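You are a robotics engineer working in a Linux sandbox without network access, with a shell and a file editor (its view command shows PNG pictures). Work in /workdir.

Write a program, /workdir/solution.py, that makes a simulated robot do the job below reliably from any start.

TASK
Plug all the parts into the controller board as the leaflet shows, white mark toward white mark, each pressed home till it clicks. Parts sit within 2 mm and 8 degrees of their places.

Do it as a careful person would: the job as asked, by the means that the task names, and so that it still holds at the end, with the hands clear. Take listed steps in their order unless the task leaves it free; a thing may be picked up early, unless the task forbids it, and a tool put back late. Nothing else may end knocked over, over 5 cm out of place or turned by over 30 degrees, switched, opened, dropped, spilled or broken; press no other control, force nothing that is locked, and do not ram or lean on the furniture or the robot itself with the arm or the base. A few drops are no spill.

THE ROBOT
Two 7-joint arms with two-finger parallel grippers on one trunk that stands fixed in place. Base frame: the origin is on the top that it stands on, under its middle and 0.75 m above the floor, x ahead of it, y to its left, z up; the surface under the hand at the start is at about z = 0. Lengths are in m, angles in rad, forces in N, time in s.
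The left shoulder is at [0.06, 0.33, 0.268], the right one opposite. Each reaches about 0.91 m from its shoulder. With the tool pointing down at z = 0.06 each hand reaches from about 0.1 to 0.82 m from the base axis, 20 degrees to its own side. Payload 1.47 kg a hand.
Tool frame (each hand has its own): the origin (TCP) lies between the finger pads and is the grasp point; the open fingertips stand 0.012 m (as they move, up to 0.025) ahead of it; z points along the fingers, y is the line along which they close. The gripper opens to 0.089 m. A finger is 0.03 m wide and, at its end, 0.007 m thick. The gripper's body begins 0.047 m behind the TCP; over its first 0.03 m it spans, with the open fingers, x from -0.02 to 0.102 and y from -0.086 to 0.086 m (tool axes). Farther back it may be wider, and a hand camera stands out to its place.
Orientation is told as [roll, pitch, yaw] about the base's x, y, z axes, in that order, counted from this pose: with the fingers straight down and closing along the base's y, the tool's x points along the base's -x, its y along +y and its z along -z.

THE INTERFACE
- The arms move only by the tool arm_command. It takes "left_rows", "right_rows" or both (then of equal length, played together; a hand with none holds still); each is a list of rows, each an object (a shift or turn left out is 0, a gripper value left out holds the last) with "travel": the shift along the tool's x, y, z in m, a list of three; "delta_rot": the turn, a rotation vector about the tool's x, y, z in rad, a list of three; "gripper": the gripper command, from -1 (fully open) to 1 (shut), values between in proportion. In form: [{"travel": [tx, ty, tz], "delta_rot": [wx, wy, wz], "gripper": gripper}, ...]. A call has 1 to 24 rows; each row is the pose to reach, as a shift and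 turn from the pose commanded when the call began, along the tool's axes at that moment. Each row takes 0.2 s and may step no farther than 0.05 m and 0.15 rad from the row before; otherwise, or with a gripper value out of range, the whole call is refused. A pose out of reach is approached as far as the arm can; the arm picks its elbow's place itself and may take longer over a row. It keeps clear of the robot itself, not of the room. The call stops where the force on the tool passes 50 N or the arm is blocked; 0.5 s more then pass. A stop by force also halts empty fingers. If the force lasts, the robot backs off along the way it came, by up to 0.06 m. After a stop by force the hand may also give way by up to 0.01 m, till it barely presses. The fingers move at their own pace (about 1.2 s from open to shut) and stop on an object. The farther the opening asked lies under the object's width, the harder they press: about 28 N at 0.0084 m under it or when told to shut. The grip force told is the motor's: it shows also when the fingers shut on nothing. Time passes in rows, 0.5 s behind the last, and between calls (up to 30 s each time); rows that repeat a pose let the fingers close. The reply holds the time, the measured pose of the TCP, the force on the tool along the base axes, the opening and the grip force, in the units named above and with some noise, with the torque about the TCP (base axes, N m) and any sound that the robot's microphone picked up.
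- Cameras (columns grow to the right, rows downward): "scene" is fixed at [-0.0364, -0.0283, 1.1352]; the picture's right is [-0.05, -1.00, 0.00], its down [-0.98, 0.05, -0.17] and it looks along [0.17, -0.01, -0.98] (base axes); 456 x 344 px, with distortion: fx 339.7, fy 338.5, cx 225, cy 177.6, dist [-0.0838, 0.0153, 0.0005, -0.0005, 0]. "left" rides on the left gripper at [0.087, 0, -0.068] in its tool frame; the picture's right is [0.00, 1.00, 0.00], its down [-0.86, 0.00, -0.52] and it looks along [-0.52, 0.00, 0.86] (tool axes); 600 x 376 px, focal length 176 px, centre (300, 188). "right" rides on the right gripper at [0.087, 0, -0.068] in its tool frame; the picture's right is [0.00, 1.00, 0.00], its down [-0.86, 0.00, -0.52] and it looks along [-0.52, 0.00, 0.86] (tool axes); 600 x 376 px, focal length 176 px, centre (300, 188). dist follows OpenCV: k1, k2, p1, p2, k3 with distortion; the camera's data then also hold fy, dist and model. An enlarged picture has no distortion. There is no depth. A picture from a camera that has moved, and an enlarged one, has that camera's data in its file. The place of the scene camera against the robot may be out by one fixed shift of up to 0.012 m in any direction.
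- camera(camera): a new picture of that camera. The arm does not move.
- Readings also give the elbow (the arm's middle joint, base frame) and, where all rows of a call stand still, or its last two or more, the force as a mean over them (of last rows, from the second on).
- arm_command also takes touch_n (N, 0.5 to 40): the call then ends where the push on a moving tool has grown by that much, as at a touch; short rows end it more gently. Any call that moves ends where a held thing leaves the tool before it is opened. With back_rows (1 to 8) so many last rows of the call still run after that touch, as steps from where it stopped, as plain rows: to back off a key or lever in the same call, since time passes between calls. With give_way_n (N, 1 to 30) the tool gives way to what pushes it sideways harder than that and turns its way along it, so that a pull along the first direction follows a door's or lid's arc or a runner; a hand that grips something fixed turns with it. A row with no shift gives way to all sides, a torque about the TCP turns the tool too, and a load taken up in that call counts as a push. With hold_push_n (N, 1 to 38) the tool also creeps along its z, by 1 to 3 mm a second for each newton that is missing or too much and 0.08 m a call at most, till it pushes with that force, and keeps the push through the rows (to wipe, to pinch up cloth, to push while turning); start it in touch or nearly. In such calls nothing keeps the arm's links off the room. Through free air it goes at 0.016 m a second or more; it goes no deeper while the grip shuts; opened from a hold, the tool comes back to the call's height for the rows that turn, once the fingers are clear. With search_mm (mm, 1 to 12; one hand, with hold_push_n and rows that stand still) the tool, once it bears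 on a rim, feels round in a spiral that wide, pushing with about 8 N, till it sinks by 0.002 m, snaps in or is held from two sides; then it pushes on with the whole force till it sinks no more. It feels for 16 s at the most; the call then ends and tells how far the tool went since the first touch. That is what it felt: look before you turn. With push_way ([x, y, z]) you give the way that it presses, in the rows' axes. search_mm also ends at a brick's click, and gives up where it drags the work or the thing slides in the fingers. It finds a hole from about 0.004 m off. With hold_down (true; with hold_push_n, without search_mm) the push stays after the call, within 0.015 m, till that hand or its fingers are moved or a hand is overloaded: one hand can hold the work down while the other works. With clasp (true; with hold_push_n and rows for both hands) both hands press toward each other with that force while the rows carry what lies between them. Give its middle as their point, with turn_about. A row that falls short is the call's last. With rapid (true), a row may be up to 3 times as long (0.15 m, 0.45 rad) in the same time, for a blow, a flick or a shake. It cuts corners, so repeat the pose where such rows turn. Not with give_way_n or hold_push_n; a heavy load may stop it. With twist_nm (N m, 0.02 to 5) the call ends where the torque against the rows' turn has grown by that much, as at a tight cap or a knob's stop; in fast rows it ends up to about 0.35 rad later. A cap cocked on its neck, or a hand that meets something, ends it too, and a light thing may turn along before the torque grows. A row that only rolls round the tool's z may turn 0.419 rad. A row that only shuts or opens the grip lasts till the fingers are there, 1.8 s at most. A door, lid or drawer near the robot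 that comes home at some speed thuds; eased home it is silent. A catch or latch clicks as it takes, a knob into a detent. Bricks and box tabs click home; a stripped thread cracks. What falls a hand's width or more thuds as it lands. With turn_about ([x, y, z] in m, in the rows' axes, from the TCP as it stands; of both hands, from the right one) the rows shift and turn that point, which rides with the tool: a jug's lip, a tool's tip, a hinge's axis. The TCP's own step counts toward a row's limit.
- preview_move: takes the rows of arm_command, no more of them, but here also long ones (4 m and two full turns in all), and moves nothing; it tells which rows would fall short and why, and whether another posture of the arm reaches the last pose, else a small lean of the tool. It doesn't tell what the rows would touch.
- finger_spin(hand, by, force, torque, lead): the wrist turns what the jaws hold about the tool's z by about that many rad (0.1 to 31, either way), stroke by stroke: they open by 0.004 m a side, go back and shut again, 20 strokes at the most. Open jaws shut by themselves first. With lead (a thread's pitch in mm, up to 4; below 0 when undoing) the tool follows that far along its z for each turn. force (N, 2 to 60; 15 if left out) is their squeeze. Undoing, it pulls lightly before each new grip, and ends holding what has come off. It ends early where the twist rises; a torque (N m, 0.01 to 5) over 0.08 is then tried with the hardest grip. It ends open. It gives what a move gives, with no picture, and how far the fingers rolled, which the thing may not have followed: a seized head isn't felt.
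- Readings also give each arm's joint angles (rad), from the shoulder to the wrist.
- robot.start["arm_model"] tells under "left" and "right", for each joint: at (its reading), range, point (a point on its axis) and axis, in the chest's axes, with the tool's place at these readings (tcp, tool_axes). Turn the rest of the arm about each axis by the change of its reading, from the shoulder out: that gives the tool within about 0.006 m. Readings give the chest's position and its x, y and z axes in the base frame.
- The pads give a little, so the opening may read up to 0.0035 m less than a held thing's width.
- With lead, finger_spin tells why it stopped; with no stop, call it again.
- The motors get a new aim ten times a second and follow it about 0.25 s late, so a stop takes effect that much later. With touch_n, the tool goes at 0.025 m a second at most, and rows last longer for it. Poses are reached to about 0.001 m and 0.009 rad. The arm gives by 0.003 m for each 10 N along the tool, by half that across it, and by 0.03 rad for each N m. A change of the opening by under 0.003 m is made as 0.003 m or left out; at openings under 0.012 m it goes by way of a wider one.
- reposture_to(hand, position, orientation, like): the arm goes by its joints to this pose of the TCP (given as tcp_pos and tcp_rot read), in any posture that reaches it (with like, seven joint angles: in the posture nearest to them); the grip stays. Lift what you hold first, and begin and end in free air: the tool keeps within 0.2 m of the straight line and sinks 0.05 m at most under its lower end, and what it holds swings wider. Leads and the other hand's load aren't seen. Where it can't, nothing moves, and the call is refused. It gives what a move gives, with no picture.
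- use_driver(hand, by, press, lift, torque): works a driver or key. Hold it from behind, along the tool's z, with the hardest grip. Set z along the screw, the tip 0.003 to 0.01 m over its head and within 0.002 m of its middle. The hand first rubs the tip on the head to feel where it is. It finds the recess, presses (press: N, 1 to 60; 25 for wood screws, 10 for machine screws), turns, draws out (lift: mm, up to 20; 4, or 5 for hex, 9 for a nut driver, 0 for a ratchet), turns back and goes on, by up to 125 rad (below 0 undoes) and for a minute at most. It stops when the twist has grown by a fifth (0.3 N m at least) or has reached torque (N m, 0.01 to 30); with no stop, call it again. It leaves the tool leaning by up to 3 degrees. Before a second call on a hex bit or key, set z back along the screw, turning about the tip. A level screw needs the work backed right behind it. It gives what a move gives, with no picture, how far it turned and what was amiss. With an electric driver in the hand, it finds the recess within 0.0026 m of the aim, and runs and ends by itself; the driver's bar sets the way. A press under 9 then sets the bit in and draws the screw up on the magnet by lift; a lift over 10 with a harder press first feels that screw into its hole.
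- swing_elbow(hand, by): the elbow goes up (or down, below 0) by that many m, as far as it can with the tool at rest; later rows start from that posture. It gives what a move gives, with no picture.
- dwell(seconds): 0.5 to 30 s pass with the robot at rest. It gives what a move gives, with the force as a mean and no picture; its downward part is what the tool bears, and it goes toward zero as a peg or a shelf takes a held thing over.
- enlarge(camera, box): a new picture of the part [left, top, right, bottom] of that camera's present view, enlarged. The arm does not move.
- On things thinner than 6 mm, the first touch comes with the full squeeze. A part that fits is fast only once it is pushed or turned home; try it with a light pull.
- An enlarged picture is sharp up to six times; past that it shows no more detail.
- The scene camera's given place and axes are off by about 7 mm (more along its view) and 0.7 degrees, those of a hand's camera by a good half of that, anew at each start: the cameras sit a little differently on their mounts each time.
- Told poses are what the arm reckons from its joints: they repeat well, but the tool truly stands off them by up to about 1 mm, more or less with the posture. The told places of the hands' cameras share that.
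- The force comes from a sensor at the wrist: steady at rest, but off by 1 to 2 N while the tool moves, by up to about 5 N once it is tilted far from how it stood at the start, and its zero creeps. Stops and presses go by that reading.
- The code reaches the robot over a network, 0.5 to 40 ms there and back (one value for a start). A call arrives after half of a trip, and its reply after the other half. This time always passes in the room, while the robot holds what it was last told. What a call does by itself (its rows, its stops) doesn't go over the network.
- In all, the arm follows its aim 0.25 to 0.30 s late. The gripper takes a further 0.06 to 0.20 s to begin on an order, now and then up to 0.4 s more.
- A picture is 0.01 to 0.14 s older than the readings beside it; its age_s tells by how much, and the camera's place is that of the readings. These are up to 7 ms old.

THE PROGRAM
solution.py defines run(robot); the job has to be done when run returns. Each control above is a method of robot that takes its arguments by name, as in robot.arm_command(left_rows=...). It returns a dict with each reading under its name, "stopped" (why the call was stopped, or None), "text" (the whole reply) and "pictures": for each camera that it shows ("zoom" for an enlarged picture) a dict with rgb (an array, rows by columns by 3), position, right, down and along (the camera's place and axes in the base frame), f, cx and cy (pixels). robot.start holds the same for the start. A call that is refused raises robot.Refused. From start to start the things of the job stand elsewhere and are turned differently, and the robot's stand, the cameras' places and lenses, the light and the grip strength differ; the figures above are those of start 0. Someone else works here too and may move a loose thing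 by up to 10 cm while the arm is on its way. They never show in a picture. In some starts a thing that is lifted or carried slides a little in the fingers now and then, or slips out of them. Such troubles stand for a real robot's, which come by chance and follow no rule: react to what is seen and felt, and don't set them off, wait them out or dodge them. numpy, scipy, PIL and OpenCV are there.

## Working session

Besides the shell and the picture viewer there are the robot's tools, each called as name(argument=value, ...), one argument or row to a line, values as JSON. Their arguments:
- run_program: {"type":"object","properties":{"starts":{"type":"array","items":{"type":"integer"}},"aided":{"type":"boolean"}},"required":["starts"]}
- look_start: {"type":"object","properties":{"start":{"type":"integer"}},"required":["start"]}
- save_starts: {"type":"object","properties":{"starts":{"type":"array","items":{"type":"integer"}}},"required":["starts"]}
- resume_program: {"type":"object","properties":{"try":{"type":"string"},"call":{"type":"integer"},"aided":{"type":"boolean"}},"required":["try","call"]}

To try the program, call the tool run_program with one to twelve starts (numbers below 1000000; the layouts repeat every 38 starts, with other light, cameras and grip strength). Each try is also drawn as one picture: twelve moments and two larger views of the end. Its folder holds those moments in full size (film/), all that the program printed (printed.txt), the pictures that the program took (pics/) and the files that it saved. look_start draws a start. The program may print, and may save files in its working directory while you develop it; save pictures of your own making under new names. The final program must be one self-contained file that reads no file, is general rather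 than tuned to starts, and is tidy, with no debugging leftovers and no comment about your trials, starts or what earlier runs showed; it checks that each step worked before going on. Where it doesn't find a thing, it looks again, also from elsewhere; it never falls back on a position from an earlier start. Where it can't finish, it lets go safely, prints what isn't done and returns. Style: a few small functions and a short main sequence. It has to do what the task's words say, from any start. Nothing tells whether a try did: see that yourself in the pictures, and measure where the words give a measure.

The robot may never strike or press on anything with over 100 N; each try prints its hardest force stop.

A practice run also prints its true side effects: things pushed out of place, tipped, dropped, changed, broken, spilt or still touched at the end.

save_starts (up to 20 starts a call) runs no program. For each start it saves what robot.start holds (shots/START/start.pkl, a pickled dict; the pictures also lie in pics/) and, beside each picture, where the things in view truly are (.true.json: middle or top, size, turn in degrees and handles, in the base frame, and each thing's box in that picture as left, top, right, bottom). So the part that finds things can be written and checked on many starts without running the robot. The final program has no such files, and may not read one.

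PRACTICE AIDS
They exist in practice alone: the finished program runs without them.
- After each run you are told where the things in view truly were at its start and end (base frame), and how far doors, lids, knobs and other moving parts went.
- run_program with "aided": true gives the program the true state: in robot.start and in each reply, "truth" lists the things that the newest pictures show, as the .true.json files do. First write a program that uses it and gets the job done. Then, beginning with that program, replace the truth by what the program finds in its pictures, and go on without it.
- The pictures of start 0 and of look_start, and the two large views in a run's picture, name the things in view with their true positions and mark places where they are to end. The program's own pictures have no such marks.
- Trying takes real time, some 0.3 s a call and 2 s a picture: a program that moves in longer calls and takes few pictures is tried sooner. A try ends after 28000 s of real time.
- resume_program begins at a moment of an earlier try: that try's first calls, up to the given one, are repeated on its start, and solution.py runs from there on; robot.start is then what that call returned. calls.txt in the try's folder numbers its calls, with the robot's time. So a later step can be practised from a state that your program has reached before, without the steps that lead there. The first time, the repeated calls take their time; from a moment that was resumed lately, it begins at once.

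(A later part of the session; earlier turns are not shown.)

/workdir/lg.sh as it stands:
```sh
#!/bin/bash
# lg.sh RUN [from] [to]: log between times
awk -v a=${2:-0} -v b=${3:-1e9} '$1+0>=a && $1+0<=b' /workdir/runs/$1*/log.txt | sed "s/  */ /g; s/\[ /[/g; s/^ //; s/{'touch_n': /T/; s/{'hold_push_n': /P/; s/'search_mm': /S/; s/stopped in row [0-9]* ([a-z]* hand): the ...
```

```bash
cd /workdir && cat src/d_view.py src/e_find.py
```

```text
# ---------------------------------------------------------------- pictures and the board

class View:
    """A hand camera's picture; the camera's told place is corrected by the arm's calibration."""

    def __init__(self, arm, picture, rgb):
        self.arm, self.rgb, self.focal, self.opening = arm, rgb, picture['f'], arm.width
        self.centre = np.array([picture['cx'], picture['cy']]) - 0.5
        axes = Rotation.from_matrix(np.array([picture[name] for name in ('right', 'down', 'along')]).T)
        self.told = pose(picture['position'], axes.as_matrix())

    def camera(self):
        return self.told @ self.arm.mount

    def project(self, points):
        seen = apply(np.linalg.inv(self.camera()), points)
        return seen[..., :2] / np.maximum(seen[..., 2:], 0.01) * self.focal + self.centre

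    def hit(self, pixels, height):
        """Where the rays of these pixels meet a level plane."""
        camera = self.camera()
        rays = (pixels - self.centre) / self.focal @ camera[:3, :2].T + camera[:3, 2]
        return camera[:3, 3] + rays * (height - camera[2, 3]) / np.minimum(rays[..., 2:], -0.01)

    def sample(self, points):
        """The colours seen at a sheet of points; black outside the picture and behind the gripper."""
        pixels = self.project(points).astype(np.float32)
        rgb = cv2.remap(cv2.GaussianBlur(self.rgb, (0, 0), 0.7), pixels, None, cv2.INTER_LINEAR)
        aside, down = np.abs(pixels[..., 0] - self.centre[0]) / self.focal, (pixels[..., 1] - self.centre[1]) / self.focal
        rgb[(down > 0.72) | (down > 0.08 + self.opening / 2) & (aside > 3 * self.opening) & (aside < 3 * self.opening + 0.12 + down)] = 0
        return rgb


MARKS = MM * np.array([(x, y, 0) for x, row in (
    (70.1, (110, 60, 5)), (6.2, (110, 60, 10)), (10.4, (-55, -110)), (-43.7, (110, 60)), (-45.3, (-22,)),
    (-97.4, (80,)), (-90.8, (-25, -95))) for y in row])
SCREWS = list(product((-0.089, 0.089), (-0.134, 0.134)))
BOARD_SIZE, BOARD_TOP = np.array([0.22, 0.31]), 0.017


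def find_marks(view, slack):
    """The pixels at the middles of white patches that measure 10 x 4 mm, give or take a share."""
    scale = view.focal / (view.camera()[2, 3] - BOARD_TOP)
    kernel = np.ones((int(0.006 * scale) * 2 + 1,) * 2, np.uint8)
    bright = cv2.morphologyEx(cv2.GaussianBlur(view.rgb, (0, 0), 0.7).min(2), cv2.MORPH_TOPHAT, kernel)
    peak = cv2.dilate(bright, np.ones((int(0.0012 * scale) * 2 + 3,) * 2, np.uint8))
    _, labels, stats, _ = cv2.connectedComponentsWithStats(((bright > peak // 2) & (peak > 35)).astype(np.uint8))
    found = []
    for label, (left, top, width, height, area) in enumerate(stats):
        if area > 16 and max(width, height) < 0.025 * scale:
            pixels = np.argwhere(labels[top:top + height, left:left + width] == label)[:, ::-1] + (left, top)
            points = view.hit(pixels, BOARD_TOP)
            short, long = np.sqrt(12 * np.abs(np.linalg.eigvalsh(np.cov(points[:, :2].T))))
            if abs(short / 0.0046 - 1) < 0.12 + slack and abs(long / 0.0104 - 1) < slack:
                found.append(view.project(points.mean(0)))
    return np.array(found).reshape(-1, 2)


def match_marks(view, pixels, board):
    """Pair the found pixels with those of the board's marks that their sockets don't hide."""
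    gaps = np.linalg.norm(view.hit(pixels, board[2, 3])[:, None] - apply(board, MARKS), axis=2)
    camera = apply(np.linalg.inv(board), view.camera()[:3, 3])
    found, marks = np.nonzero((gaps < 0.004) & (camera[0] < MARKS[:, 0] + 0.15 * camera[2]))
    return view, pixels[found], MARKS[marks]


def find_board(view, pixels):
    """The board's pose that puts the most of its marks on found ones, or None."""
    seen, marks = view.hit(pixels, BOARD_TOP)[:, :2] @ [1, 1j], MARKS[:, :2] @ [1, 1j]
    a, b, c, d = np.indices((len(seen),) * 2 + (len(marks),) * 2).reshape(4, -1)
    spin = (seen[a] - seen[b]) / (marks[c] - marks[d] + 1e-9)
    likely = (c < d) & (np.abs(marks[c] - marks[d]) > 0.07) & (np.abs(np.abs(spin) - 1) < 0.12)
    spin, middle = spin[likely], (seen[a] - spin * marks[c])[likely]
    counts = [np.clip(1 - (np.abs(seen[:, None] - m - s * marks).min(0) / 0.003) ** 2, 0, 1).sum()
              for s, m in zip(spin, middle)]
    if max(counts, default=0) < 5.2:
        return None
    spin, middle, camera = spin[np.argmax(counts)], middle[np.argmax(counts)], view.camera()[:3, 3]
    return pose(camera + ((middle.real, middle.imag, BOARD_TOP) - camera) / abs(spin), turn(2, np.angle(spin)))


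def nudged(frame, change):
    """A pose changed by (x, y, yaw)."""
    return pose(frame[:3, 3] + (*change[:2], 0), turn(2, change[2]) @ frame[:3, :3])


def mark_errors(matches, board):
    return np.concatenate([(view.hit(pixels, board[2, 3]) - apply(board, marks))[:, :2].ravel()
                           for view, pixels, marks in matches]) / (0.2 * MM)


def calibrate(arm, views, board):
    """Fit the camera's mount and the board's pose to the marks in several views; give that pose, or None."""
    def errors(values):
        arm.mount = pose(values[:3], Rotation.from_rotvec(values[3:6]).as_matrix())
        return np.r_[mark_errors(matches, nudged(board, values[6:])), values[:3] / 0.008, values[3:6] / 0.015]

    values = np.zeros(9)
    for slack in (0.2, 0.1):
        sightings = [(view, find_marks(view, slack)) for view in views]
        matches = [match_marks(view, pixels, seen) for view, pixels in sightings
                   if (seen := find_board(view, pixels)) is not None]
        if len(matches) < 3:
            return None
        values = least_squares(errors, values, loss='soft_l1', x_scale=0.001).x
        errors(values)
    return nudged(board, values[6:])


def sight_board(view, board, point):
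    """The board's pose corrected by the marks in a view, most by those near a point; None if they are too few."""
    def errors(values):
        return np.r_[weights * mark_errors([matched], nudged(board, values)), values[2] / 0.01]

    pixels = find_marks(view, 0.15)
    if (seen := find_board(view, pixels)) is not None:
        board = raised(seen, BOARD_TOP - seen[2, 3])
    matched = match_marks(view, pixels, board)
    distances = np.linalg.norm(apply(board, matched[2]) - point, axis=1)
    if len(distances) < 2 and not (distances < 0.03).any():
        return None
    weights = np.repeat(1 / np.hypot(1, distances / 0.05), 2)
    return nudged(board, least_squares(errors, np.zeros(3), loss='soft_l1', x_scale=0.001).x)


# ---------------------------------------------------------------- telling colours

def ramp(value, zero, one):
    return np.clip((value - zero) / (one - zero), 0, 1)


def disc(radius):
    return cv2.getStructuringElement(cv2.MORPH_ELLIPSE, (2 * radius + 1,) * 2)


def white_balance(view, board):
    """The camera's colour cast, taken from the grey tray on both sides of the board."""
    spots = grid(np.r_[-0.1:0.1:0.004], np.r_[-0.35:-0.17:0.004, 0.17:0.35:0.004], [-0.012])[:, :, 0]
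    rgb = view.sample(apply(board, spots))
    grey = np.median(rgb[rgb.any(2)], axis=0)
    return grey / grey.mean()


def surround(values, grain):
    """The median of values from 0 to 1.7 over a hand's width round each point of a flat picture."""
    coarse = cv2.resize(np.uint8(150 * values), None, fx=grain / 0.005, fy=grain / 0.005, interpolation=cv2.INTER_AREA)
    return cv2.resize(cv2.medianBlur(coarse, 25), values.shape[::-1]) / np.float32(150)


def chroma(rgb):
    """The strength of colours, which glare leaves as it is."""
    return np.sqrt(np.ptp(rgb ** 2.2, axis=-1))


def board_green(view, board):
    """The strength of the board's own green in a view."""
    rgb = view.sample(apply(board, sheet(np.r_[BOARD_SIZE, 0] / -2, BOARD_SIZE // 0.005, 0.005))) / view.arm.cast / 255
    greens = chroma(rgb)[(rgb.argmax(2) == 1) & (np.ptp(rgb, axis=2) > 0.1)]
    return np.median(greens) if len(greens) else 0


def read_colours(rgb, grain, backdrop):
    """How much each point of a flat picture looks like each colour, like the tray and like the table (0 to 1).

    Green counts only where it is stronger than what is round it and than that of a backdrop.
    """
    hue, saturation, value = cv2.split(cv2.cvtColor(rgb, cv2.COLOR_RGB2HSV))
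    tinted, shown = ramp(saturation, 0.07, 0.15), value > 0
    as_tray = np.where(shown, value * (1 + 0.38 * tinted), np.median(value[shown]) if shown.any() else 0.5)
    light, strength = np.maximum(surround(as_tray, grain), 0.15), chroma(rgb)
    bright, glaring = value / light, np.clip(0.95 / light, 1.06, 1.25)
    vivid = ramp(saturation, 0.1, 0.2) * ramp(saturation * bright, 0.04, 0.09)
    looks = {name: vivid * ramp(np.abs((hue - own + 180) % 360 - 180), 19, 9) for name, own in HUES.items()}
    looks['green'] *= np.maximum(ramp(saturation * bright, 0.25, 0.36), ramp(saturation, 0.4, 0.52))
    looks['green'] *= ramp(strength / (np.maximum(surround(strength, grain), 1.1 * backdrop) + 0.01), 1.05, 1.3)
    looks['white'] = ramp(saturation, 0.18, 0.08) * ramp(bright, (1 + glaring) / 2, glaring)
    looks['black'] = ramp(bright, 0.85, 0.55) * ramp(saturation * bright, 0.09, 0.04)
    looks['tray'] = (1 - tinted) * ramp(bright, 0.55, 0.85) * (1 - looks['white'])
    looks['table'] = tinted * ramp(np.abs(hue - 142), 40, 25) * ramp(bright, 0.2, 0.35) * (1 - looks['green'])
    for name, channel, operation in ('mark', rgb.min(2), cv2.MORPH_TOPHAT), ('hole', value, cv2.MORPH_BLACKHAT):
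        looks[name] = ramp(cv2.morphologyEx(channel / light, operation, disc(int(0.0045 / grain))), 0.05, 0.25)
    looks['mark'] = np.maximum(looks['mark'] * np.maximum(ramp(saturation, 0.5, 0.3), looks['yellow']), 0.35 * looks['white'])
    return {name: share * shown for name, share in looks.items()} | {'shown': shown}


def colour_scores(looks):
    """What a point adds to a match if the part shows this or that of COLOURS there."""
    white, black, tray, table = (looks[name] for name in ('white', 'black', 'tray', 'table'))
    coloured, plain = np.max([looks[name] for name in HUES], axis=0), 0.3 * white - 0.7 * (tray + table)
    return np.stack([0 * white, *(1.4 * looks[name] - 0.4 * coloured + plain for name in HUES),
                     black - 0.6 * coloured - 0.7 * table - 0.35 * tray,
                     0.7 * white + 0.2 * black - 0.6 * coloured - 0.7 * table - 0.1 * tray,
                     *(coloured + plain + 2.6 * looks[name] - 0.8 for name in ('mark', 'hole'))]).astype(np.float32)


def edge_scores(rgb, grain):
    """What an outline adds to a match where it passes between two rows, and between two columns."""
    smooth = np.sqrt(cv2.GaussianBlur(rgb, (0, 0), max(0.3 * MM / grain, 0.6)))
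    steps = np.array([np.abs(np.roll(smooth, -1, axis) - smooth).max(2) for axis in (0, 1)]) * MM / grain
    shown = cv2.erode(np.uint8(rgb.any(2)), disc(3))
    return (steps / (np.hypot(*steps) + 0.05) - 0.2) * shown * 4 * MM / grain


# ---------------------------------------------------------------- matching shapes to pictures

# The board's pose, and the corners and tints of the things that are known to be there.
Known = namedtuple('Known', 'board things')


class Patch:
    """What one view shows round a point, laid flat at that point's height and freed of its colour cast.

    Within the outlines of known things, only other tints than their own count as seen.
    """

    def __init__(self, view, point, grain, known, size=(0.112, 0.112)):
        self.eye, self.grain, self.corner = view.camera()[:3, 3], grain, point - np.r_[size, 0] / 2
        self.shape, self.sharp = np.rint(np.divide(size, grain)).astype(int), grain < 0.5 * MM
        self.weight = (grain / MM) ** 2 * (self.eye[2] - point[2]) / np.linalg.norm(self.eye - point)
        self.rgb = np.float32(view.sample(sheet(self.corner, self.shape, grain)) / view.arm.cast / 255)
        backdrop, self.novel = np.zeros(self.shape, np.float32), np.ones(self.shape, np.float32)
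        covered, window = self.cover(rectangle(known.board, BOARD_SIZE))
        backdrop[window] = covered * board_green(view, known.board)
        looks = read_colours(self.rgb, grain, backdrop)
        for corners, tints in known.things:
            covered, window = self.cover(corners)
            own, other = (np.max([looks[name][window] * (name in names) for name in HUES], axis=0)
                          for names in (tints, HUES.keys() - tints))
            self.novel[window] *= np.maximum(1 - covered, other - own)
        self.looks = {name: share * self.novel for name, share in looks.items()}

    @cached_property
    def scores(self):
        return colour_scores(self.looks), edge_scores(self.rgb, self.grain) * self.novel

    def canvas(self, points):
        """A blank canvas round where some points show, its window in the patch, and the points on it in 1/16 cells."""
        rays = points - self.eye
        flat = (self.eye + rays * (self.corner[2] - self.eye[2]) / rays[:, 2:] - self.corner)[:, :2] / self.grain
        low, high = np.clip([flat.min(0) - 3, flat.max(0) + 4], [[0], [1]], [self.shape - 1, self.shape]).astype(int)
        return np.zeros(high - low, np.uint8), tuple(map(slice, low, high)), np.int32((flat - low)[:, ::-1] * 16)

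    def cover(self, points):
        """Which cells of a window lie within the outline of some points or just beside it, and that window."""
        canvas, window, outline = self.canvas(points)
        return cv2.dilate(cv2.fillConvexPoly(canvas, cv2.convexHull(outline), 1, shift=4), disc(int(MM / self.grain))), window

    def draw(self, kind, placed):
        """The number of the face that the part, so placed, shows at each point of a window, and that window."""
        canvas, window, corners = self.canvas(apply(placed, kind.corners))
        eye = (self.eye - placed[:3, 3]) @ placed[:3, :3]
        facing = ((eye - kind.corners[kind.ends[:-1]]) * kind.normals).sum(1) >= 0
        for face in np.argsort(-np.abs(kind.levels - eye[2]), kind='stable'):
            if facing[face]:
                outline = cv2.convexHull(corners[kind.ends[face]:kind.ends[face + 1]])
                cv2.fillConvexPoly(canvas, outline, int(face) + 1, shift=4)
        return canvas, (slice(None), *window)

    def score(self, kind, placed, edges):
        """What speaks for the part being so placed, less what speaks against it, in square mm; edges have a weight.

        A patch that isn't sharp may miss the marks on a part's top, so it favours the part being the right way up.
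        """
        canvas, window = self.draw(kind, placed)
        areas, (across, along) = (scores[window] for scores in self.scores)
        total = np.take_along_axis(areas, kind.colours[canvas][None], 0).sum()
        if edges:
            total += edges * (across[:-1][np.diff(canvas, axis=0) > 0].sum() + along[:, :-1][np.diff(canvas) > 0].sum())
        return self.weight * total - 30 * (placed[2, 2] < -0.7 and not self.sharp)

    def belief(self, kind, placed):
        """How well the part, so placed, matches and stands out from what is round it; 1 or more if it is plainly there."""
< truncated lines 273-310 >
...       for colour, corners, normal in kind.faces if colour != kind.colour and normal[2] > 0
             for start, end in pairwise([*corners, corners[0]])
             for point in np.linspace(start, end, int(np.linalg.norm(end - start) / (0.3 * MM)))]
    found = lowest(cost, 3, 0.4, 1)
    if min(cost(found.x + (0, 0, yaw)) for yaw in (-1.4, 1.4)) > found.fun + 35:
        return nudged(placed, found.x * (MM, MM, 0.1))


def match(kind, patches, spot, floor):
    """The ways in which a part may rest with its telling colour over a spot: (score, pose), best first."""
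    def spun(rest, over, count):
        rotations = turn(2, np.arange(count) * 2 * np.pi / count) @ rest
        return [kind.resting(rotation, *(over - rotation @ (kind.spot - kind.middle))[:2], floor) for rotation in rotations]

    def best_turns(rest, over):
        scores = [(sum(patch.score(kind, guess, 0) for patch in patches), guess) for guess in spun(rest, over, 24)]
        return [guess for _, guess in distinct(kind, scores)]

    rough = []
    for rest in kind.rests:
        _, centred = refine(kind, patches, best_turns(rest, spot)[0], 4, edges=False)
        guesses = best_turns(rest, apply(centred, kind.spot))[:12 if kind.round else 3]
        rough += [refine(kind, patches, guess, 2, edges=kind.round) for guess in guesses]
    fine = distinct(kind, [refine(kind, patches, placed, 1.5) for _, placed in sorted(rough, key=lambda entry: -entry[0])[:6]])
    return distinct(kind, fine + [refine(kind, patches, guess, 2) for (_, placed), count in zip(fine, (4, 2))
                                  for guess in spun(placed[:3, :3], apply(placed, kind.spot), count)[1:]])


def distinct(kind, matches):
    kept = []
    for score, placed in sorted(matches, key=lambda entry: -entry[0]):
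        if not any(kind.alike(placed, other) for _, other in kept):
            kept.append((score, placed))
    return kept


# ---------------------------------------------------------------- the map of the table

CORNER, CELLS = np.array([-0.15, -1.0, 0]), (1000, 2000)
TRAY_SIZE, TRAY_FLOOR, TRAY_RIM = np.array([0.277, 0.84]), 0.005, 0.009
HOLDERS = [(0, -0.2155), (-0.0845, -0.3645)]
ROBOT_FEET = [((0.06, 0.33), 0.075, 0.34), ((0.06, -0.33), 0.075, 0.34), ((-0.03, 0), 0.07, 1.0), ((0.03, 0), 0.055, 0.11)]


def cells(points):
    """The map's row and column under each point."""
    index = np.clip(np.rint((points[..., :2] - CORNER[:2]) / MM).astype(int), 0, np.subtract(CELLS, 1))
    return index[..., 0], index[..., 1]


def stamp(heights, points, height):
    """Raise the map to a height within the outline of some points."""
    outline = cv2.convexHull(np.c_[cells(points)[::-1]].astype(np.int32))
    left, top, width, depth = cv2.boundingRect(outline)
    window = heights[top:top + depth, left:left + width]
    np.maximum(window, cv2.fillConvexPoly(np.zeros_like(window), outline - (left, top), height), out=window)


def rectangle(frame, size, middle=(0, 0)):
    return apply(frame, np.c_[middle + np.array([(1, 1), (1, -1), (-1, -1), (-1, 1)]) * size / 2, np.zeros(4)])


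def find_tray(table, board):
    """The pose at which the tray's outline has the table's colour just outside it and not just inside."""
    def outline(size):
        corners = rectangle(np.eye(4), size)
        return np.linspace(corners, np.roll(corners, 1, axis=0), 60).reshape(-1, 3)

    def contrast(frame):
        return table[cells(apply(frame, outer))].mean() - table[cells(apply(frame, inner))].mean()

    outer, inner, tray = outline(TRAY_SIZE + 0.006), outline(TRAY_SIZE - 0.006), board
    for step, count in ((0.004, 6), (0.001, 3)):
        steps = step * np.arange(-count, count + 1)
        tray = max((nudged(tray, (x, y, 2 * yaw)) for x, y, yaw in product(steps, repeat=3)), key=contrast)
    return tray


def overview(view, height, known):
    """The colours that a view shows at each second cell of the map."""
    return Patch(view, CORNER + (*np.multiply(CELLS, MM / 2), height), 2 * MM, known, np.multiply(CELLS, MM)).looks


def map_ground(views, board):
    """The heights of the tray and the robot's feet, those of what stands about, and where table or tray lie open."""
    table = [overview(view, 0.004, Known(board, []))['table'] for view in views]
    table = np.float32([cv2.resize(cv2.blur(share, (3, 3)), CELLS[::-1]) for share in table])
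    tray = find_tray(table.mean(0), board)
    ground = np.zeros(CELLS, np.float32)
    stamp(ground, rectangle(tray, TRAY_SIZE + 0.002), TRAY_RIM)
    level = cv2.morphologyEx(np.uint8(table.max(0) > 0.6), cv2.MORPH_OPEN, disc(4)) | (ground > 0)
    labels = cv2.connectedComponents(level)[1]
    level = cv2.morphologyEx(np.uint8(labels == labels[cells(tray[:3, 3])]), cv2.MORPH_CLOSE, disc(28))
    ground[cv2.erode(np.uint8(ground > 0), np.ones((15, 15), np.uint8)) > 0] = TRAY_FLOOR
    for holder in HOLDERS:
        stamp(ground, rectangle(tray, (0.013, 0.037), holder), 0.017)
    for middle, radius, height in ROBOT_FEET:
        stamp(ground, middle + radius * turn(2, np.arange(24) * np.pi / 12)[:, :2, 0], height)
    # What else stands on the table is taken for a steep slope that goes on rising away from the robot.
    standing = cv2.fillConvexPoly(np.zeros_like(level), cv2.convexHull(cv2.findNonZero(level)), 1) > level
    standing = cv2.morphologyEx(np.uint8(standing), cv2.MORPH_OPEN, disc(12))
    depth = cv2.distanceTransform(standing, cv2.DIST_L2, 3)
    far = cells(tray[:3, 3])[0]
    depth[far:] = np.maximum.accumulate(standing[far:]).cumsum(0)
    slopes = np.float32(np.minimum(2 * MM * depth + 0.01 * (depth > 0), 0.28))
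    return ground, slopes, (level > 0) & (np.maximum(ground, slopes) < 0.02)


def colour_spots(views, colours, allowed, height, known):
    """The middles of the blobs of some colours, where no view shows bare ground; steep views count most."""
    points = sheet(CORNER + height * UP, np.array(CELLS) // 2, 2 * MM)
    shares, total, bare = dict.fromkeys(colours, 0), 1e-6, 0
    for view in views:
        looks, rays = overview(view, height, known), view.camera()[:3, 3] - points
        weight = (rays[..., 2] / np.linalg.norm(rays, axis=2)) ** 4
        shares = {colour: share + weight * looks[colour] for colour, share in shares.items()}
        total += weight * np.maximum(looks['shown'], 0.2)
        bare = np.maximum(bare, cv2.erode(looks['table'] + looks['tray'], disc(1)))
    for colour, share in shares.items():
        blobs = cv2.GaussianBlur(share / total * (1 - 0.7 * bare), (0, 0), 3)
        peaks = np.argwhere((blobs == cv2.dilate(blobs, disc(9))) & (blobs > 0.1) & allowed[::2, ::2])
        for peak in sorted(peaks, key=lambda peak: -blobs[tuple(peak)])[:10]:
            near = tuple(np.clip(peak + grid(*[np.arange(-12, 13)] * 2).reshape(-1, 2), 0, np.subtract(blobs.shape, 1)).T)
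            yield colour, np.average(points[near], 0, np.maximum(blobs[near] - blobs[tuple(peak)] / 2, 0))


def nearest_patches(views, spot, known):
    """The patches round a spot of the three nearest views that show it."""
    clear = [view for view in views if view.sample(sheet(spot - (0.01, 0.01, 0), (2, 2), 0.02)).any(2).all()]
    clear.sort(key=lambda view: np.linalg.norm(view.camera()[:3, 3] - spot))
    return [Patch(view, spot, 0.7 * MM, known) for view in clear[:3]]


class Part:
    """A part as last seen: its pose, how much better that matched than others, the views of it and how many were close."""

    def __init__(self, kind, placed):
        self.kind, self.pose, self.margin, self.patches, self.looks = kind, placed, 0, [], 0

    def middle(self):
        return apply(self.pose, self.kind.middle)

    def corners(self):
        return apply(self.pose, self.kind.corners)

    def near(self, other):
        return np.linalg.norm((self.middle() - other.middle())[:2]) < 0.024


def share_out(sightings, kinds):
    """One part for each of the listed kinds, so chosen among (score, part) that they match best in all."""
    sites = {}
    for score, part in sorted(sightings, key=lambda entry: -entry[0]):
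        site = sites.setdefault(next((first for first in sites if part.near(first)), part), {})
        site.setdefault(part.kind, (score, part))
    table = [[site.get(kind, (0, None)) for kind in kinds] for site in sites.values()]
    scores = np.reshape([[score for score, _ in row] for row in table], (len(table), len(kinds)))
    return [table[i][j][1] for i, j in zip(*linear_sum_assignment(-scores)) if scores[i, j]]


class Bench:
    """The map of what stands on the table, with the board and the parts as last seen."""

    def __init__(self, ground, slopes, level, board, seated):
        self.ground, self.slopes, self.level, self.seated, self.loose = ground, slopes, level, seated, []
        self.place(board)

    def place(self, board):
        self.board, self.fixed = board, self.ground.copy()
        stamp(self.fixed, rectangle(board, BOARD_SIZE), BOARD_TOP)
        for socket in SOCKETS:
            stamp(self.fixed, socket.corners(board), BOARD_TOP + socket.kind.rim)

    def plugged(self):
        return [Part(socket.kind, socket.seat(self.board)) for socket in self.seated]

    def missing(self):
        needed = Counter(socket.kind for socket in SOCKETS if socket not in self.seated)
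        return needed - Counter(part.kind for part in self.loose)

    def known(self, loose=()):
        """The board with its screws and sockets, the parts in them and these loose ones."""
        return Known(self.board, [(rectangle(self.board, 0.024, screw), {'yellow', 'orange'}) for screw in SCREWS]
                     + [(socket.corners(self.board), socket.tints()) for socket in SOCKETS]
                     + [(part.corners(), part.kind.tints) for part in [*self.plugged(), *loose]])

    def heights(self, without=None):
        heights = np.maximum(self.fixed, self.slopes)
        for part in self.loose + self.plugged():
            if part is not without:
                stamp(heights, part.corners(), part.corners()[:, 2].max())
        return heights

    def ground_under(self, kind, placed, margin):
        """The heights under a part and a margin round it."""
        spots = kind.middle + (kind.size / 2 + margin) * grid(*[np.linspace(-1, 1, 15)] * 3).reshape(-1, 3)
        return self.fixed[cells(apply(placed, spots))]

    def uneven(self, part):
        """Whether a part may be leaning on something."""
        heights = self.ground_under(part.kind, part.pose, MM)
        in_holder = part.kind in FUSES and part.pose[2, 2] > 0.9 and not self.on_board(part.middle())
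        return not in_holder and (np.ptp(heights) > MM or heights.max() > BOARD_TOP + MM)

    def on_board(self, point):
        return (self.fixed > self.ground)[cells(point)]

    def identify(self, kind, patches, spot, guesses=()):
        """How a part of this kind may rest near a spot, on the ground or on a socket's rim: (score, pose), best first."""
        heights = self.ground_under(kind, pose(spot), 0.008 * (kind in FUSES and not self.on_board(spot)))
        floors = {min(np.percentile(heights, 30), 0.021)}
        if self.on_board(spot) and heights.max() > BOARD_TOP + MM:
            floors = {BOARD_TOP, min(heights.max(), 0.028)}
        matches = distinct(kind, [entry for floor in floors for entry in match(kind, patches, spot, floor)])
        if self.uneven(Part(kind, matches[0][1])):
            starts = [*guesses, *(placed for _, placed in matches[:4])]
            matches = distinct(kind, matches + [refine(kind, patches, placed, 2, True) for placed in starts])
        return matches

    def sightings(self, views, allowed, height, also):
        """The missing parts that two or more views show and none denies, as (score, part).

        They are sought at about a height, by their telling colours and also by some others that they may have.
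        """
        tells, known = {kind: {kind.colour} | kind.tints & also for kind in self.missing()}, self.known(self.loose)
        for colour, spot in colour_spots(views, set().union(*tells.values()), allowed, height, known):
            patches = nearest_patches(views, spot, known)
            for kind in tells if len(patches) > 1 else []:
                if colour in tells[kind]:
                    part = Part(kind, self.identify(kind, patches, spot)[0][1])
                    beliefs = [patch.belief(kind, part.pose) for patch in patches]
                    if np.mean(beliefs) > 0.4 and min(beliefs) > -0.2:
                        part.patches = patches if self.on_board(spot) else []
                        yield np.mean(beliefs) * kind.area, part

    def seek(self, views):
        """Add the missing parts that the views show: in the open, else on the board, else at the foot of other things."""
        on_board = self.fixed > self.ground
        ahead = cv2.dilate(np.uint8(self.level), np.ones((161, 1), np.uint8)) > 0
        about = (ahead | (self.slopes > 0)) & (self.slopes < 0.1) & (self.ground < 0.02)
        for allowed, height, also in ((self.level & ~on_board, 0.012, set()), (on_board, 0.033, {'black'}),
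                                      (about & ~on_board, 0.012, {'black'})):
            if kinds := list(self.missing().elements()):
                self.loose += share_out(self.sightings(views, allowed, height, also), kinds)
        footprints = np.zeros(CELLS, np.uint8)
        for part in self.loose:
            stamp(footprints, part.corners(), 1)
        self.slopes = np.minimum(self.slopes, 2 * MM * np.maximum(cv2.distanceTransform(1 - footprints, cv2.DIST_L2, 3) - 10, 0))

    def inspect(self, part, view):
        """Fit a part anew with one more close view; tell whether that view shows it."""
        spot = apply(part.pose, part.kind.spot)
        part.patches = [Patch(view, spot, 0.4 * MM, self.known()), *part.patches[:3]]
        fits = [[refine(part.kind, [patch], placed, 1) for patch in part.patches]
                for _, placed in self.identify(part.kind, part.patches, spot, [part.pose])[:6]]
        (best, part.pose), *others = distinct(part.kind, [(np.mean([score for score, _ in fit]), fit[0][1]) for fit in fits])
        part.margin = best - max((score for score, _ in others), default=0)
        if part.kind in (CAPACITOR, KNOB) and part.pose[2, 2] > 0.9:
            aimed = aim_mark(part.kind, view, part.pose)
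            part.pose, part.margin = (part.pose, 0) if aimed is None else (aimed, part.margin)
        part.looks += 1
        beliefs = [patch.belief(part.kind, part.pose) for patch in part.patches]
        return np.mean(beliefs) > 0.4 and beliefs[0] > -0.05

    def doubtful(self, part):
        """Whether a part needs another close view, from elsewhere."""
        unsure_of_mark = part.kind not in FUSES and part.pose[2, 2] > 0.7 and part.margin < 100
        return part.looks < (3 if part.margin < 40 else 2 if unsure_of_mark or self.uneven(part) else 1)
```

```bash
cd /workdir && W=190 ./lg.sh 027_start33 2088 2260 | grep -v REFUSED | head -70; awk '$1+0>=2088 && $1+0<=2200' runs/027_start33/log.txt | grep REFUSED | cut -c1-220 | head -12
```

```text
2088.2 #1016 l [251.1 400.4 35.1] F [1. -0.1 1.3] w 58.1 T5} TOUCH 
2089.1 #1017 l [251. 400.4 35. ] F [0.7 0. 0.4] w 68.0 
2090.2 #1018 l [250.9 400.2 115.6] F [0.6 -0.3 0.3] w 68.0 
2090.2 PLAN 0.2s display right c 4.7 w 31.0 ([251.2 397.9 37.4] tilt -20 yaw -60) -> SEAT ([203.2 246.7 53.4] tilt -20 yaw -90)
2094.7 #1019 rep l [259. 640.8 386.4] F [0.8 -0.3 0.3] w 68.0 [-0.9 -0.2 -0.1 1.8 -0.1 1.8 2.8] 
2095.8 #1020 l [259. 640.8 386.4] F [0.7 -0.3 0.4] w 88.7 
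2098.9 #1021 rep r [399.6 -253.5 375.4] F [-0.1 0.6 0.5] w 88.7 [0.2 -0.2 0. 1.8 0. 1.8 1. ] 
2101.7 #1022 rep r [250.9 397.8 117.2] F [0. 0.6 0.6] w 88.7 [1.1 1. 0.4 1. -0. 1. -0.8] 
2102.7 INSPECT v72 0.7s True display [250.6 399.9 13.8] tilt 0 dir 30 up z m 1101 q [2.3] TRUE display modu err [0.6 -0.1 -0.2] yaw -60.0 tilt 0
2102.7 PLAN 0.2s display right c 2.6 w 31.0 ([251.9 397.8 37.4] tilt -20 yaw -60) -> SEAT ([203.2 246.7 53.4] tilt -20 yaw -90)
2102.7 TAKE display
2104.9 #1026 r [252.3 398. 117. ] F [0.1 1. 0.6] w 40.8 
2108.6 #1027 r [251.1 397.2 36.8] F [0.3 1.3 1. ] w 40.8 T7} 
2110.0 #1028 r [251.3 397.3 37.1] F [0.1 0.9 0.9] w 30.9 
2111.3 #1029 r [251.6 398.1 117.9] F [-0.2 0.9 0.2] w 30.9 
2112.9 #1030 rep r [239.7 360.2 151.2] F [0.1 0.8 0.3] w 30.9 [1. 0.8 0.4 1.3 -0.1 0.9 -0.7] 
2113.9 #1031 rep r [227.2 322.1 155.3] F [0. 0.2 0.8] w 30.9 [1. 0.6 0.4 1.6 -0. 0.7 -0.6] 
2115.2 #1032 rep r [202.9 246.2 133.9] F [0.1 0.8 0.6] w 30.9 [1. 0.3 0.3 2. -0. 0.4 -0.3] 
2116.2 SIGHT v73 (8, array([0.3, 0.9, 0. ])) TRUE display modu err [0.3 -0.2 0.9] yaw -90.0 tilt 0
2116.2 HOME [203.5 247.5 53.1]
2119.8 #1036 r [203.1 247.3 60.1] F [0.1 0.8 0.3] w 30.9 T5} 
2122.3 #1038 r [203.3 247.8 62.3] F [0.2 1. 0.4] w 30.9 T5} 
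2124.8 #1040 r [204. 247.5 59.7] F [-0.2 1. 0.5] w 30.9 T5} 
2126.4 #1041 r [203.2 248. 56.9] F [-0.2 0.7 1.2] w 30.9 T4} TOUCH 
2128.9 #1042 r [202.1 246.7 54.6] F [-1.1 -0.1 7.1] w 30.9 P7} 
2131.5 #1043 r [201.9 246.5 54.5] F [-0.3 0.9 14.1] w 30.9 P14} 
2134.0 #1044 r [202. 246.7 54.2] F [0.1 0.3 26.7] w 30.9 P27} 
2136.6 #1045 r [202. 246.4 54.1] F [0.4 0.9 11.7] w 31.3 P11} 
2139.1 #1046 r [201.9 246.1 54.1] F [1. 1.3 3. ] w 31.3 P3} 
2140.1 #1047 r [202. 246. 54.1] F [0.2 2.2 0.8] w 31.3 T4} TOUCH 
2141.5 #1048 r [201.9 246. 54.1] F [1.1 1.4 2.1] w 31.3 T4} TOUCH 
2141.5 INSERT True silent [-1.6 -1.5 1. ]
2142.4 #1049 r [202. 246.1 52.5] F [0.1 1.1 0.7] w 40.8 
2143.6 #1050 r [201.4 245.7 132.9] F [-0.1 1. 0.6] w 40.8 
2143.6 PRESS top 63.057599999999994
2145.2 #1051 r [201.7 246.2 133.4] F [-0.1 1.4 0.5] w 0.0 
2145.2 !! press Barred ([201.9 248.6 63.1] tilt -0 yaw -90)
2145.2 PUTBACK
2148.5 #1052 r [201.7 246.2 133.4] F [-0.1 1.2 0.2] w 0.0 
2149.2 #1053 r [201.7 246.2 133.4] F [-0.1 1.1 0.5] w 0.0 
2149.2 !! advance Barred ([201.9 248.6 63.1] tilt -0 yaw -90)
2152.1 #1054 rep r [402.2 -265.5 375.1] F [0. 1.3 0.4] w 0.0 [0.2 -0.2 -0. 1.8 0. 1.8 1.3] 
2154.7 #1055 rep r [258.7 -641.2 386.5] F [-0.2 1.1 0.4] w 0.0 [-0.8 -0.2 -0.1 1.8 -0.1 1.8 2.8] 
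2156.7 #1056 r [259. -641. 386.4] F [-0.2 0.8 0.6] w 88.7 
2163.8 #1057 rep l [258.5 116.1 287. ] F [0.4 -0.3 0.4] w 88.7 [0.6 -0.4 0. 2.3 0.2 1.6 -2.5] 
2164.9 SIGHT v74 (7, array([-0.5, -0.8, 0. ])) 
2166.6 #1060 rep l [258.8 246.6 286.1] F [0.6 -0.4 0.5] w 88.7 [0.3 -0.6 -0. 2.4 0.1 1.7 -2.8] 
2167.6 SIGHT v75 (11, array([-0.3, -0.1, 0. ])) 
2170.2 #1063 rep l [259.1 376.2 286.2] F [0.3 -0.8 0.2] w 88.7 [1.6 -1.5 -0.8 2.3 -0.6 2.3 -2. ] 
2171.2 SIGHT v76 (11, array([-0.3, -0.4, 0. ])) 
2171.2 SEEK search 9s 1 board [280.1 168.6 17. ] missing []
2171.2 FOUND display [201.4 249.1 33. ] tilt 2 dir -0 up z m 0 TRUE display modu err [-0.6 -0.9 2. ] yaw -90.0 tilt 0
2171.2 PLAN 1.7s display right c 9.2 w 57.5 ([201.9 248.5 51.2] tilt 1 yaw 180) -> spot ([330. -110.1 32. ] tilt 0 yaw 120)
2189.1 #1066 rep l [258.4 640.4 386.1] F [0.7 -0.4 0.4] w 88.7 [-0.8 -0.2 -0.2 1.8 -0.1 1.8 2.8] 
2192.2 #1067 rep r [400. -254.5 375.3] F [0. 0.8 0.8] w 88.7 [0.2 -0.2 -0. 1.8 -0. 1.8 2.2] 
2194.9 #1071 rep r [399.6 -254.2 435. ] F [-0.2 0.8 0.7] w 88.7 [0. -0.1 0.2 1.6 0. 2. 2.2] 
2194.9 !! advance Barred ([201.9 248.5 51.2] tilt 1 yaw 180)
2194.9 PLAN 1.9s display right c 10.1 w 57.5 ([203.1 248.5 52.7] tilt 21 yaw 180) -> spot ([211.1 -69.4 33.6] tilt 20 yaw -150)
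2200.5 #1073 rep r [201.9 248.7 132.1] F [-0.3 1. 0.6] w 88.7 [0.9 0.6 0.4 1.5 0.2 1.1 1.2] 
2201.5 INSPECT v77 3.3s True display [202.3 249.3 29.4] tilt 3 dir 0 up z m 725 q [2.1 2.2 2.3 2.2] TRUE display modu err [0.3 -0.7 -1.6] yaw -90.0 tilt 0
2207.9 #1076 rep r [202.5 206. 141.1] F [0.2 0.8 0.7] w 88.7 [1.4 0.4 -0.1 1.8 0. 1. 2.9] 
2208.9 INSPECT v78 3.8s True display [202.5 249.5 30.1] tilt 3 dir 0 up z m 549 q [2. 2.1 2.2 2.1] TRUE display modu err [0.5 -0.5 -0.9] yaw -90.0 tilt 0
2208.9 PLAN 1.8s display right c 11.4 w 57.5 ([202.9 249.6 51.4] tilt 18 yaw -180) -> spot ([211.1 -69.3 35.1] tilt 20 yaw -150)
2217.6 #1079 rep r [202.5 249.6 131.3] F [0.1 1. 1. ] w 88.7 [1. 0.6 0.3 1.5 0.1 1.2 1.2] 
2218.7 INSPECT v79 4.4s True display [202.6 249.2 30.1] tilt 3 dir 0 up z m 611 q [2.2 2. 2.1 2.3] TRUE display modu err [0.6 -0.8 -0.9] yaw -90.0 tilt 0
2218.7 PLAN 1.8s display right c 8.4 w 57.5 ([202.8 249.2 51.1] tilt 17 yaw -180) -> spot ([210.6 -68.9 34.9] tilt 20 yaw -120)
2218.7 TAKE display
2226.2 #1083 r [202.8 249.2 131.2] F [-0.1 0.9 0.8] w 66.6 
2230.0 #1084 r [202.9 248.7 50.8] F [-0.2 1.1 1. ] w 66.6 T7} 
2231.7 #1085 r [203.1 249.5 51.5] F [0.1 1. 1.3] w 58.1 
2192.2   REFUSED reposture_to it found no way there; nothing moved [ 0.8  0.6  0.6  1.7 -0.4  1.   1.5] [201.9 248.5 131.2]
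2192.2   REFUSED reposture_to it found no way there; nothing moved [ 0.6  0.7  0.9  1.6 -0.6  1.1  1.7] [201.9 248.5 131.2]
2192.2   REFUSED reposture_to it found no way there; nothing moved [ 0.4  1.   1.3  1.6 -0.9  1.3  1.9] [201.9 248.5 131.2]
2194.9   REFUSED reposture_to it found no way there; nothing moved [ 0.4  1.5  1.8  1.6 -1.5  1.7  2. ] [201.9 248.5 131.2]
```

```bash
cd /workdir && sed -n 143,190p src/e_find.py
```

```text
            total += edges * (across[:-1][np.diff(canvas, axis=0) > 0].sum() + along[:, :-1][np.diff(canvas) > 0].sum())
        return self.weight * total - 30 * (placed[2, 2] < -0.7 and not self.sharp)

    def belief(self, kind, placed):
        """How well the part, so placed, matches and stands out from what is round it; 1 or more if it is plainly there."""
        inside, (canvas, window) = np.zeros(self.shape, np.uint8), self.draw(kind, placed)
        inside[window[1:]] = canvas
        ring = cv2.dilate(inside, disc(int(0.006 / self.grain))) * (cv2.dilate(inside, disc(int(0.002 / self.grain))) == 0) > 0
        clutter = np.max([self.looks[name][ring] for name in HUES if name != 'green'], axis=0).sum()
        telling = max(self.novel[inside > 0].sum() / (np.count_nonzero(inside) + 1), 0.35)
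        return self.score(kind, placed, 1) / (kind.area * telling) - 2 * clutter / (self.looks['shown'][ring].sum() + 1)


def lowest(cost, count, step, enough):
    """The minimum of a function of so many values that lies near zero, sought in steps till the gain is small enough."""
    return minimize(cost, np.zeros(count), method='Nelder-Mead', options={
        'initial_simplex': step * np.eye(count + 1, count, -1), 'xatol': step / 10, 'fatol': enough})


def refine(kind, patches, start, step, uneven=False, edges=True):
    """The best matching pose near a start, and its score; on uneven ground the part may also rise and lean."""
    middle = apply(start, kind.middle)

    def moved(values):
        x, y, yaw, z, *lean = np.r_[values, np.zeros(3)][:6] * MM
        return (pose(middle + (x, y, z), Rotation.from_rotvec(50 * np.r_[lean, yaw]).as_matrix()) @ pose(-middle) @ start)

    def cost(values):
        scores = [patch.score(kind, moved(values), edges * (2 if patch.sharp else 1)) for patch in patches]
        return 0.6 * (values[3:] ** 2).sum() - np.mean(scores)

    found = lowest(cost, 6 if uneven else 3, step, 10)
    return -found.fun, moved(found.x)


def aim_mark(kind, view, placed):
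    """An upright round part's pose with the light patches on its top laid on a view's edges; None if its turn is unclear."""
    def cost(values):
        light = np.sqrt(view.sample(apply(nudged(placed, values * (MM, MM, 0.1)), pairs)).min(2), dtype=float)
        return -np.abs(np.diff(light)).sum()

    pairs = [point + 0.3 * MM * np.cross(end - start, [UP, -UP]) / np.linalg.norm(end - start)
             for colour, corners, normal in kind.faces if colour != kind.colour and normal[2] > 0
             for start, end in pairwise([*corners, corners[0]])
             for point in np.linspace(start, end, int(np.linalg.norm(end - start) / (0.3 * MM)))]
    found = lowest(cost, 3, 0.4, 1)
    if min(cost(found.x + (0, 0, yaw)) for yaw in (-1.4, 1.4)) > found.fun + 35:
        return nudged(placed, found.x * (MM, MM, 0.1))
```

```bash
cd /workdir && for r in 027_start9 027_start32; do echo == $r; W=200 ./lg.sh $r | grep -v REFUSED | awk '/FILLED relay/{n++} n==3{print} /FILLED capacitor/{m++; if(m==2) exit}' | grep -E "INSPECT|PLAN|TAKE|INSERT|PRESS|SIGHT|FILLED|!!|HOME|snap|pop"; done
```

```text
== 027_start9
1037.2 FILLED relay True
1037.2 PLAN 1.9s capacitor right c 12.6 w 21.8 ([415.7 -66.1 35.2] tilt 15 yaw -142) -> spot ([390.8 -173.8 34. ] tilt -59 yaw -52)
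1045.6 INSPECT v37 0.6s True capacitor [414.1 -67.9 15.9] tilt 90 dir 37 up x m 100 q [1.4] TRUE smoothing ca err [1.1 2.1 -0.1] yaw 127.0 tilt 90
1045.6 PLAN 1.9s capacitor right c 12.0 w 21.8 ([416.9 -65.7 35.2] tilt 15 yaw -143) -> spot ([390.7 -173.9 34. ] tilt -59 yaw -53)
1045.6 TAKE capacitor
1066.1 PLAN 0.8s capacitor right c 0.3 w 21.8 ([383.6 -164.7 34.2] tilt 0 yaw -53) -> SEAT ([363.3 65.8 50.2] tilt -0 yaw 0)
1072.6 INSPECT v38 0.6s True capacitor [382.6 -163.6 22.9] tilt 0 dir 29 up z m 190 q [1.5] TRUE smoothing ca err [-0.4 1.4 -0.1] yaw -60.0 tilt 0
1072.6 PLAN 0.8s capacitor right c -1.0 w 21.8 ([388.5 -174.1 34.2] tilt -0 yaw -61) -> SEAT ([357.3 53.8 50.2] tilt -0 yaw -90)
1072.6 TAKE capacitor
1084.7 SIGHT v39 (4, array([0.2, 0.1, 0. ])) TRUE smoothing ca err [0.1 1.1 0.7] yaw -89.0 tilt 0
1084.7 HOME [357.6 54.2 50.3]
1108.7 INSERT True silent [-0.3 0.2 1.7]
1111.0 PRESS top 81.25760000000001
1122.7 #580 r [357.1 66.7 80. ] F [0.8 1.1 28.9] w 0.0 P30} heard: snap
1123.8 FILLED capacitor True
1123.8 PLAN 3.1s capacitor right c 7.5 w 21.8 ([275.6 -205.4 36.1] tilt 37 yaw -97) -> spot ([280.1 -102.4 38.1] tilt -53 yaw -7)
1131.7 INSPECT v40 0.7s True capacitor [269.2 -220.1 15.9] tilt 90 dir 83 up x m 117 q [1.2] TRUE smoothing ca err [0.2 1.9 -0.1] yaw 174.0 tilt 90
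1131.7 PLAN 3.3s capacitor right c 6.2 w 21.8 ([270.9 -205. 36.1] tilt 37 yaw -97) -> spot ([280.1 -102.3 38.1] tilt -53 yaw -7)
1131.7 TAKE capacitor
1153.7 PLAN 0.9s capacitor left c 0.8 w 21.8 ([271.9 -101.4 34.2] tilt -0 yaw -7) -> SEAT ([369.7 10.9 50.2] tilt -0 yaw 0)
1172.4 INSPECT v41 0.7s True capacitor [259.2 -98.7 22.9] tilt 0 dir 31 up z m 323 q [1.4] TRUE smoothing ca err [0.2 1.3 -0.1] yaw -58.0 tilt 0
1172.4 PLAN 1.0s capacitor left c -1.0 w 21.8 ([271.2 -98.4 34.2] tilt -0 yaw 1) -> SEAT ([368.1 4.9 50.2] tilt -0 yaw -30)
1172.4 TAKE capacitor
1185.4 SIGHT v42 (3, array([0.5, 1. , 0. ])) TRUE smoothing ca err [0.1 -0. 0.7] yaw -89.0 tilt 0
1185.4 HOME [368.7 5.9 49.8]
1209.4 INSERT True silent [-1. -0.7 2. ]
1211.5 PRESS top 81.25760000000001
1223.9 #632 l [357.5 11. 79.4] F [-0.8 0.4 28.8] w 0.0 P30} heard: snap
1225.2 FILLED capacitor True
== 027_start32
1056.4 FILLED relay True
1056.4 PLAN 0.7s capacitor left c 1.4 w 21.8 ([318.1 -244.4 34.2] tilt -0 yaw -2) -> SEAT ([351.4 57.9 50.2] tilt -0 yaw 0)
1073.7 INSPECT v32 0.5s True capacitor [330.6 -244.9 22.9] tilt 0 dir -0 up z m 398 q [1.7] TRUE smoothing ca err [0.6 0.1 -0.1] yaw -90.0 tilt 0
1073.7 PLAN 0.8s capacitor left c -0.7 w 21.8 ([318.6 -244.9 34.2] tilt -0 yaw -0) -> SEAT ([351.4 57.9 50.2] tilt -0 yaw 0)
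1073.7 TAKE capacitor
1087.3 SIGHT v33 (9, array([0.5, 0.9, 0. ])) TRUE smoothing ca err [-0.7 0.8 0.9] yaw -90.0 tilt 1
1087.3 HOME [352.1 58.8 49.6]
1112.0 INSERT True silent [-1.5 0.9 2. ]
1114.6 PRESS top 81.25760000000001
1124.3 #594 l [363. 59.6 80. ] F [0.3 1.3 19.9] w 0.0 P20} heard: snap | stops so far: 1, the hardest at 50 N
1125.7 FILLED capacitor True
1125.7 PLAN 18.6s capacitor left c 15.1 w 21.8 ([435.7 -69.9 37.5] tilt 15 yaw -14) -> spot ([333.8 -165.8 34.6] tilt -59 yaw 46)
1149.8 INSPECT v34 0.7s False capacitor [429.3 -47. 22.2] tilt 2 dir -49 up z m 0 q [-0.2] TRUE red plug-in err [12.3 -49. -13.8] yaw -90.0 tilt 1
1149.8 !! advance Trouble the capacitor is not where it seemed to be
1181.2 PLAN 18.4s capacitor right c 17.6 w 35.0 ([375. -71.1 31.4] tilt -0 yaw -104) -> spot ([376.2 -154.6 31.4] tilt 0 yaw -134)
1215.9 INSPECT v35 0.6s True capacitor [376.3 -65. 15.9] tilt 90 dir 166 up x m 0 q [1.4] TRUE smoothing ca err [0.3 -0. -0.1] yaw -104.0 tilt 90
1222.2 INSPECT v36 1.2s True capacitor [376.3 -64.5 15.9] tilt 90 dir 166 up x m 0 q [1.4 1.4] TRUE smoothing ca err [0.3 0.5 -0.1] yaw -104.0 tilt 90
1230.8 INSPECT v37 1.8s True capacitor [375.1 -65.1 15.9] tilt 90 dir 166 up x m 47 q [1.3 1.2 1.3] TRUE smoothing ca err [-0.9 -0.1 -0.1] yaw -104.0 tilt 90
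1230.8 PLAN 20.8s capacitor right c 17.3 w 35.0 ([376.3 -62.3 42.9] tilt -0 yaw -104) -> spot ([383. -149.6 42.9] tilt -0 yaw -164)
1257.3 INSPECT v38 2.1s True capacitor [375.8 -64.9 15.9] tilt 90 dir 166 up x m 35 q [1.4 1.2 1.4 1.4] TRUE smoothing ca err [-0.2 0.1 -0.1] yaw -104.0 tilt 90
1257.3 PLAN 16.5s capacitor right c 15.4 w 35.0 ([374.8 -70.8 31.4] tilt -0 yaw -104) -> spot ([374.4 -152.1 31.4] tilt 0 yaw -164)
1257.3 TAKE capacitor
1290.6 !! advance Trouble a part has slipped out of the fingers
1298.3 SIGHT v39 False 
1302.2 SIGHT v40 False 
1305.9 SIGHT v41 False 
1305.9 PLAN 3.8s capacitor right c 12.7 w 21.8 ([376.3 -142.6 34.3] tilt -52 yaw 105) -> spot ([395. -145.9 37.9] tilt 22 yaw -165)
1320.1 INSPECT v42 0.5s True capacitor [379.2 -150.2 15.9] tilt 90 dir 106 up x m 0 q [1.4] TRUE smoothing ca err [1.2 0.8 -0.1] yaw -164.0 tilt 90
1327.0 INSPECT v43 1.1s True capacitor [377.9 -149.3 15.9] tilt 90 dir 106 up x m 54 q [1.3 1.2] TRUE smoothing ca err [-0.1 1.7 -0.1] yaw -164.0 tilt 90
1327.0 PLAN 3.7s capacitor right c 12.7 w 21.8 ([375.8 -141.7 34.3] tilt -52 yaw 106) -> spot ([394.9 -145.8 37.9] tilt 22 yaw -164)
1338.5 INSPECT v44 1.7s True capacitor [379.3 -150. 15.9] tilt 90 dir 105 up x m 34 q [1.4 1. 1.4] TRUE smoothing ca err [1.3 1. -0.1] yaw -164.0 tilt 90
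1338.5 PLAN 3.9s capacitor right c 11.2 w 21.8 ([377.3 -142.5 34.3] tilt -52 yaw 105) -> spot ([395. -145.9 37.9] tilt 22 yaw -165)
1338.5 TAKE capacitor
1362.7 PLAN 1.0s capacitor right c 0.3 w 21.8 ([379.9 -150. 34.2] tilt 0 yaw -15) -> SEAT ([363.6 2.6 50.2] tilt -0 yaw -30)
1370.4 INSPECT v45 0.7s True capacitor [385.5 -148.8 22.9] tilt 0 dir 68 up z m 0 q [1.2] TRUE smoothing ca err [-0.5 -0.8 -0.1] yaw -11.0 tilt 0
1376.9 INSPECT v46 1.5s True capacitor [387.3 -148.6 22.9] tilt 0 dir 79 up z m 164 q [1.4 0.7] TRUE smoothing ca err [1.3 -0.6 -0.1] yaw -11.0 tilt 0
1376.9 PLAN 1.1s capacitor right c 0.3 w 21.8 ([389.5 -136.8 34.2] tilt -0 yaw 79) -> SEAT ([375.7 2.6 50.2] tilt -0 yaw 0)
1383.7 INSPECT v47 1.6s True capacitor [386.1 -149.3 22.9] tilt 0 dir 79 up z m 188 q [1.2 1.1 1. ] TRUE smoothing ca err [0.1 -1.3 -0.1] yaw -11.0 tilt 0
1383.7 PLAN 1.0s capacitor right c -1.3 w 21.8 ([388.5 -137.5 34.2] tilt -0 yaw 79) -> SEAT ([375.7 2.6 50.2] tilt -0 yaw 0)
1383.7 TAKE capacitor
1401.8 SIGHT v48 (5, array([0.1, 0.7, 0. ])) TRUE smoothing ca err [-1. -0.3 0.2] yaw -95.0 tilt 0
1401.8 HOME [375.7 3.3 50.7]
1426.5 INSERT True silent [-1.5 -1.4 1.5]
1428.9 PRESS top 81.25760000000001
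1438.7 #751 r [363. 2.3 79.8] F [-0.1 -1.3 19.8] w 0.0 P20} heard: snap | stops so far: 1, the hardest at 50 N
1439.9 FILLED capacitor True
```

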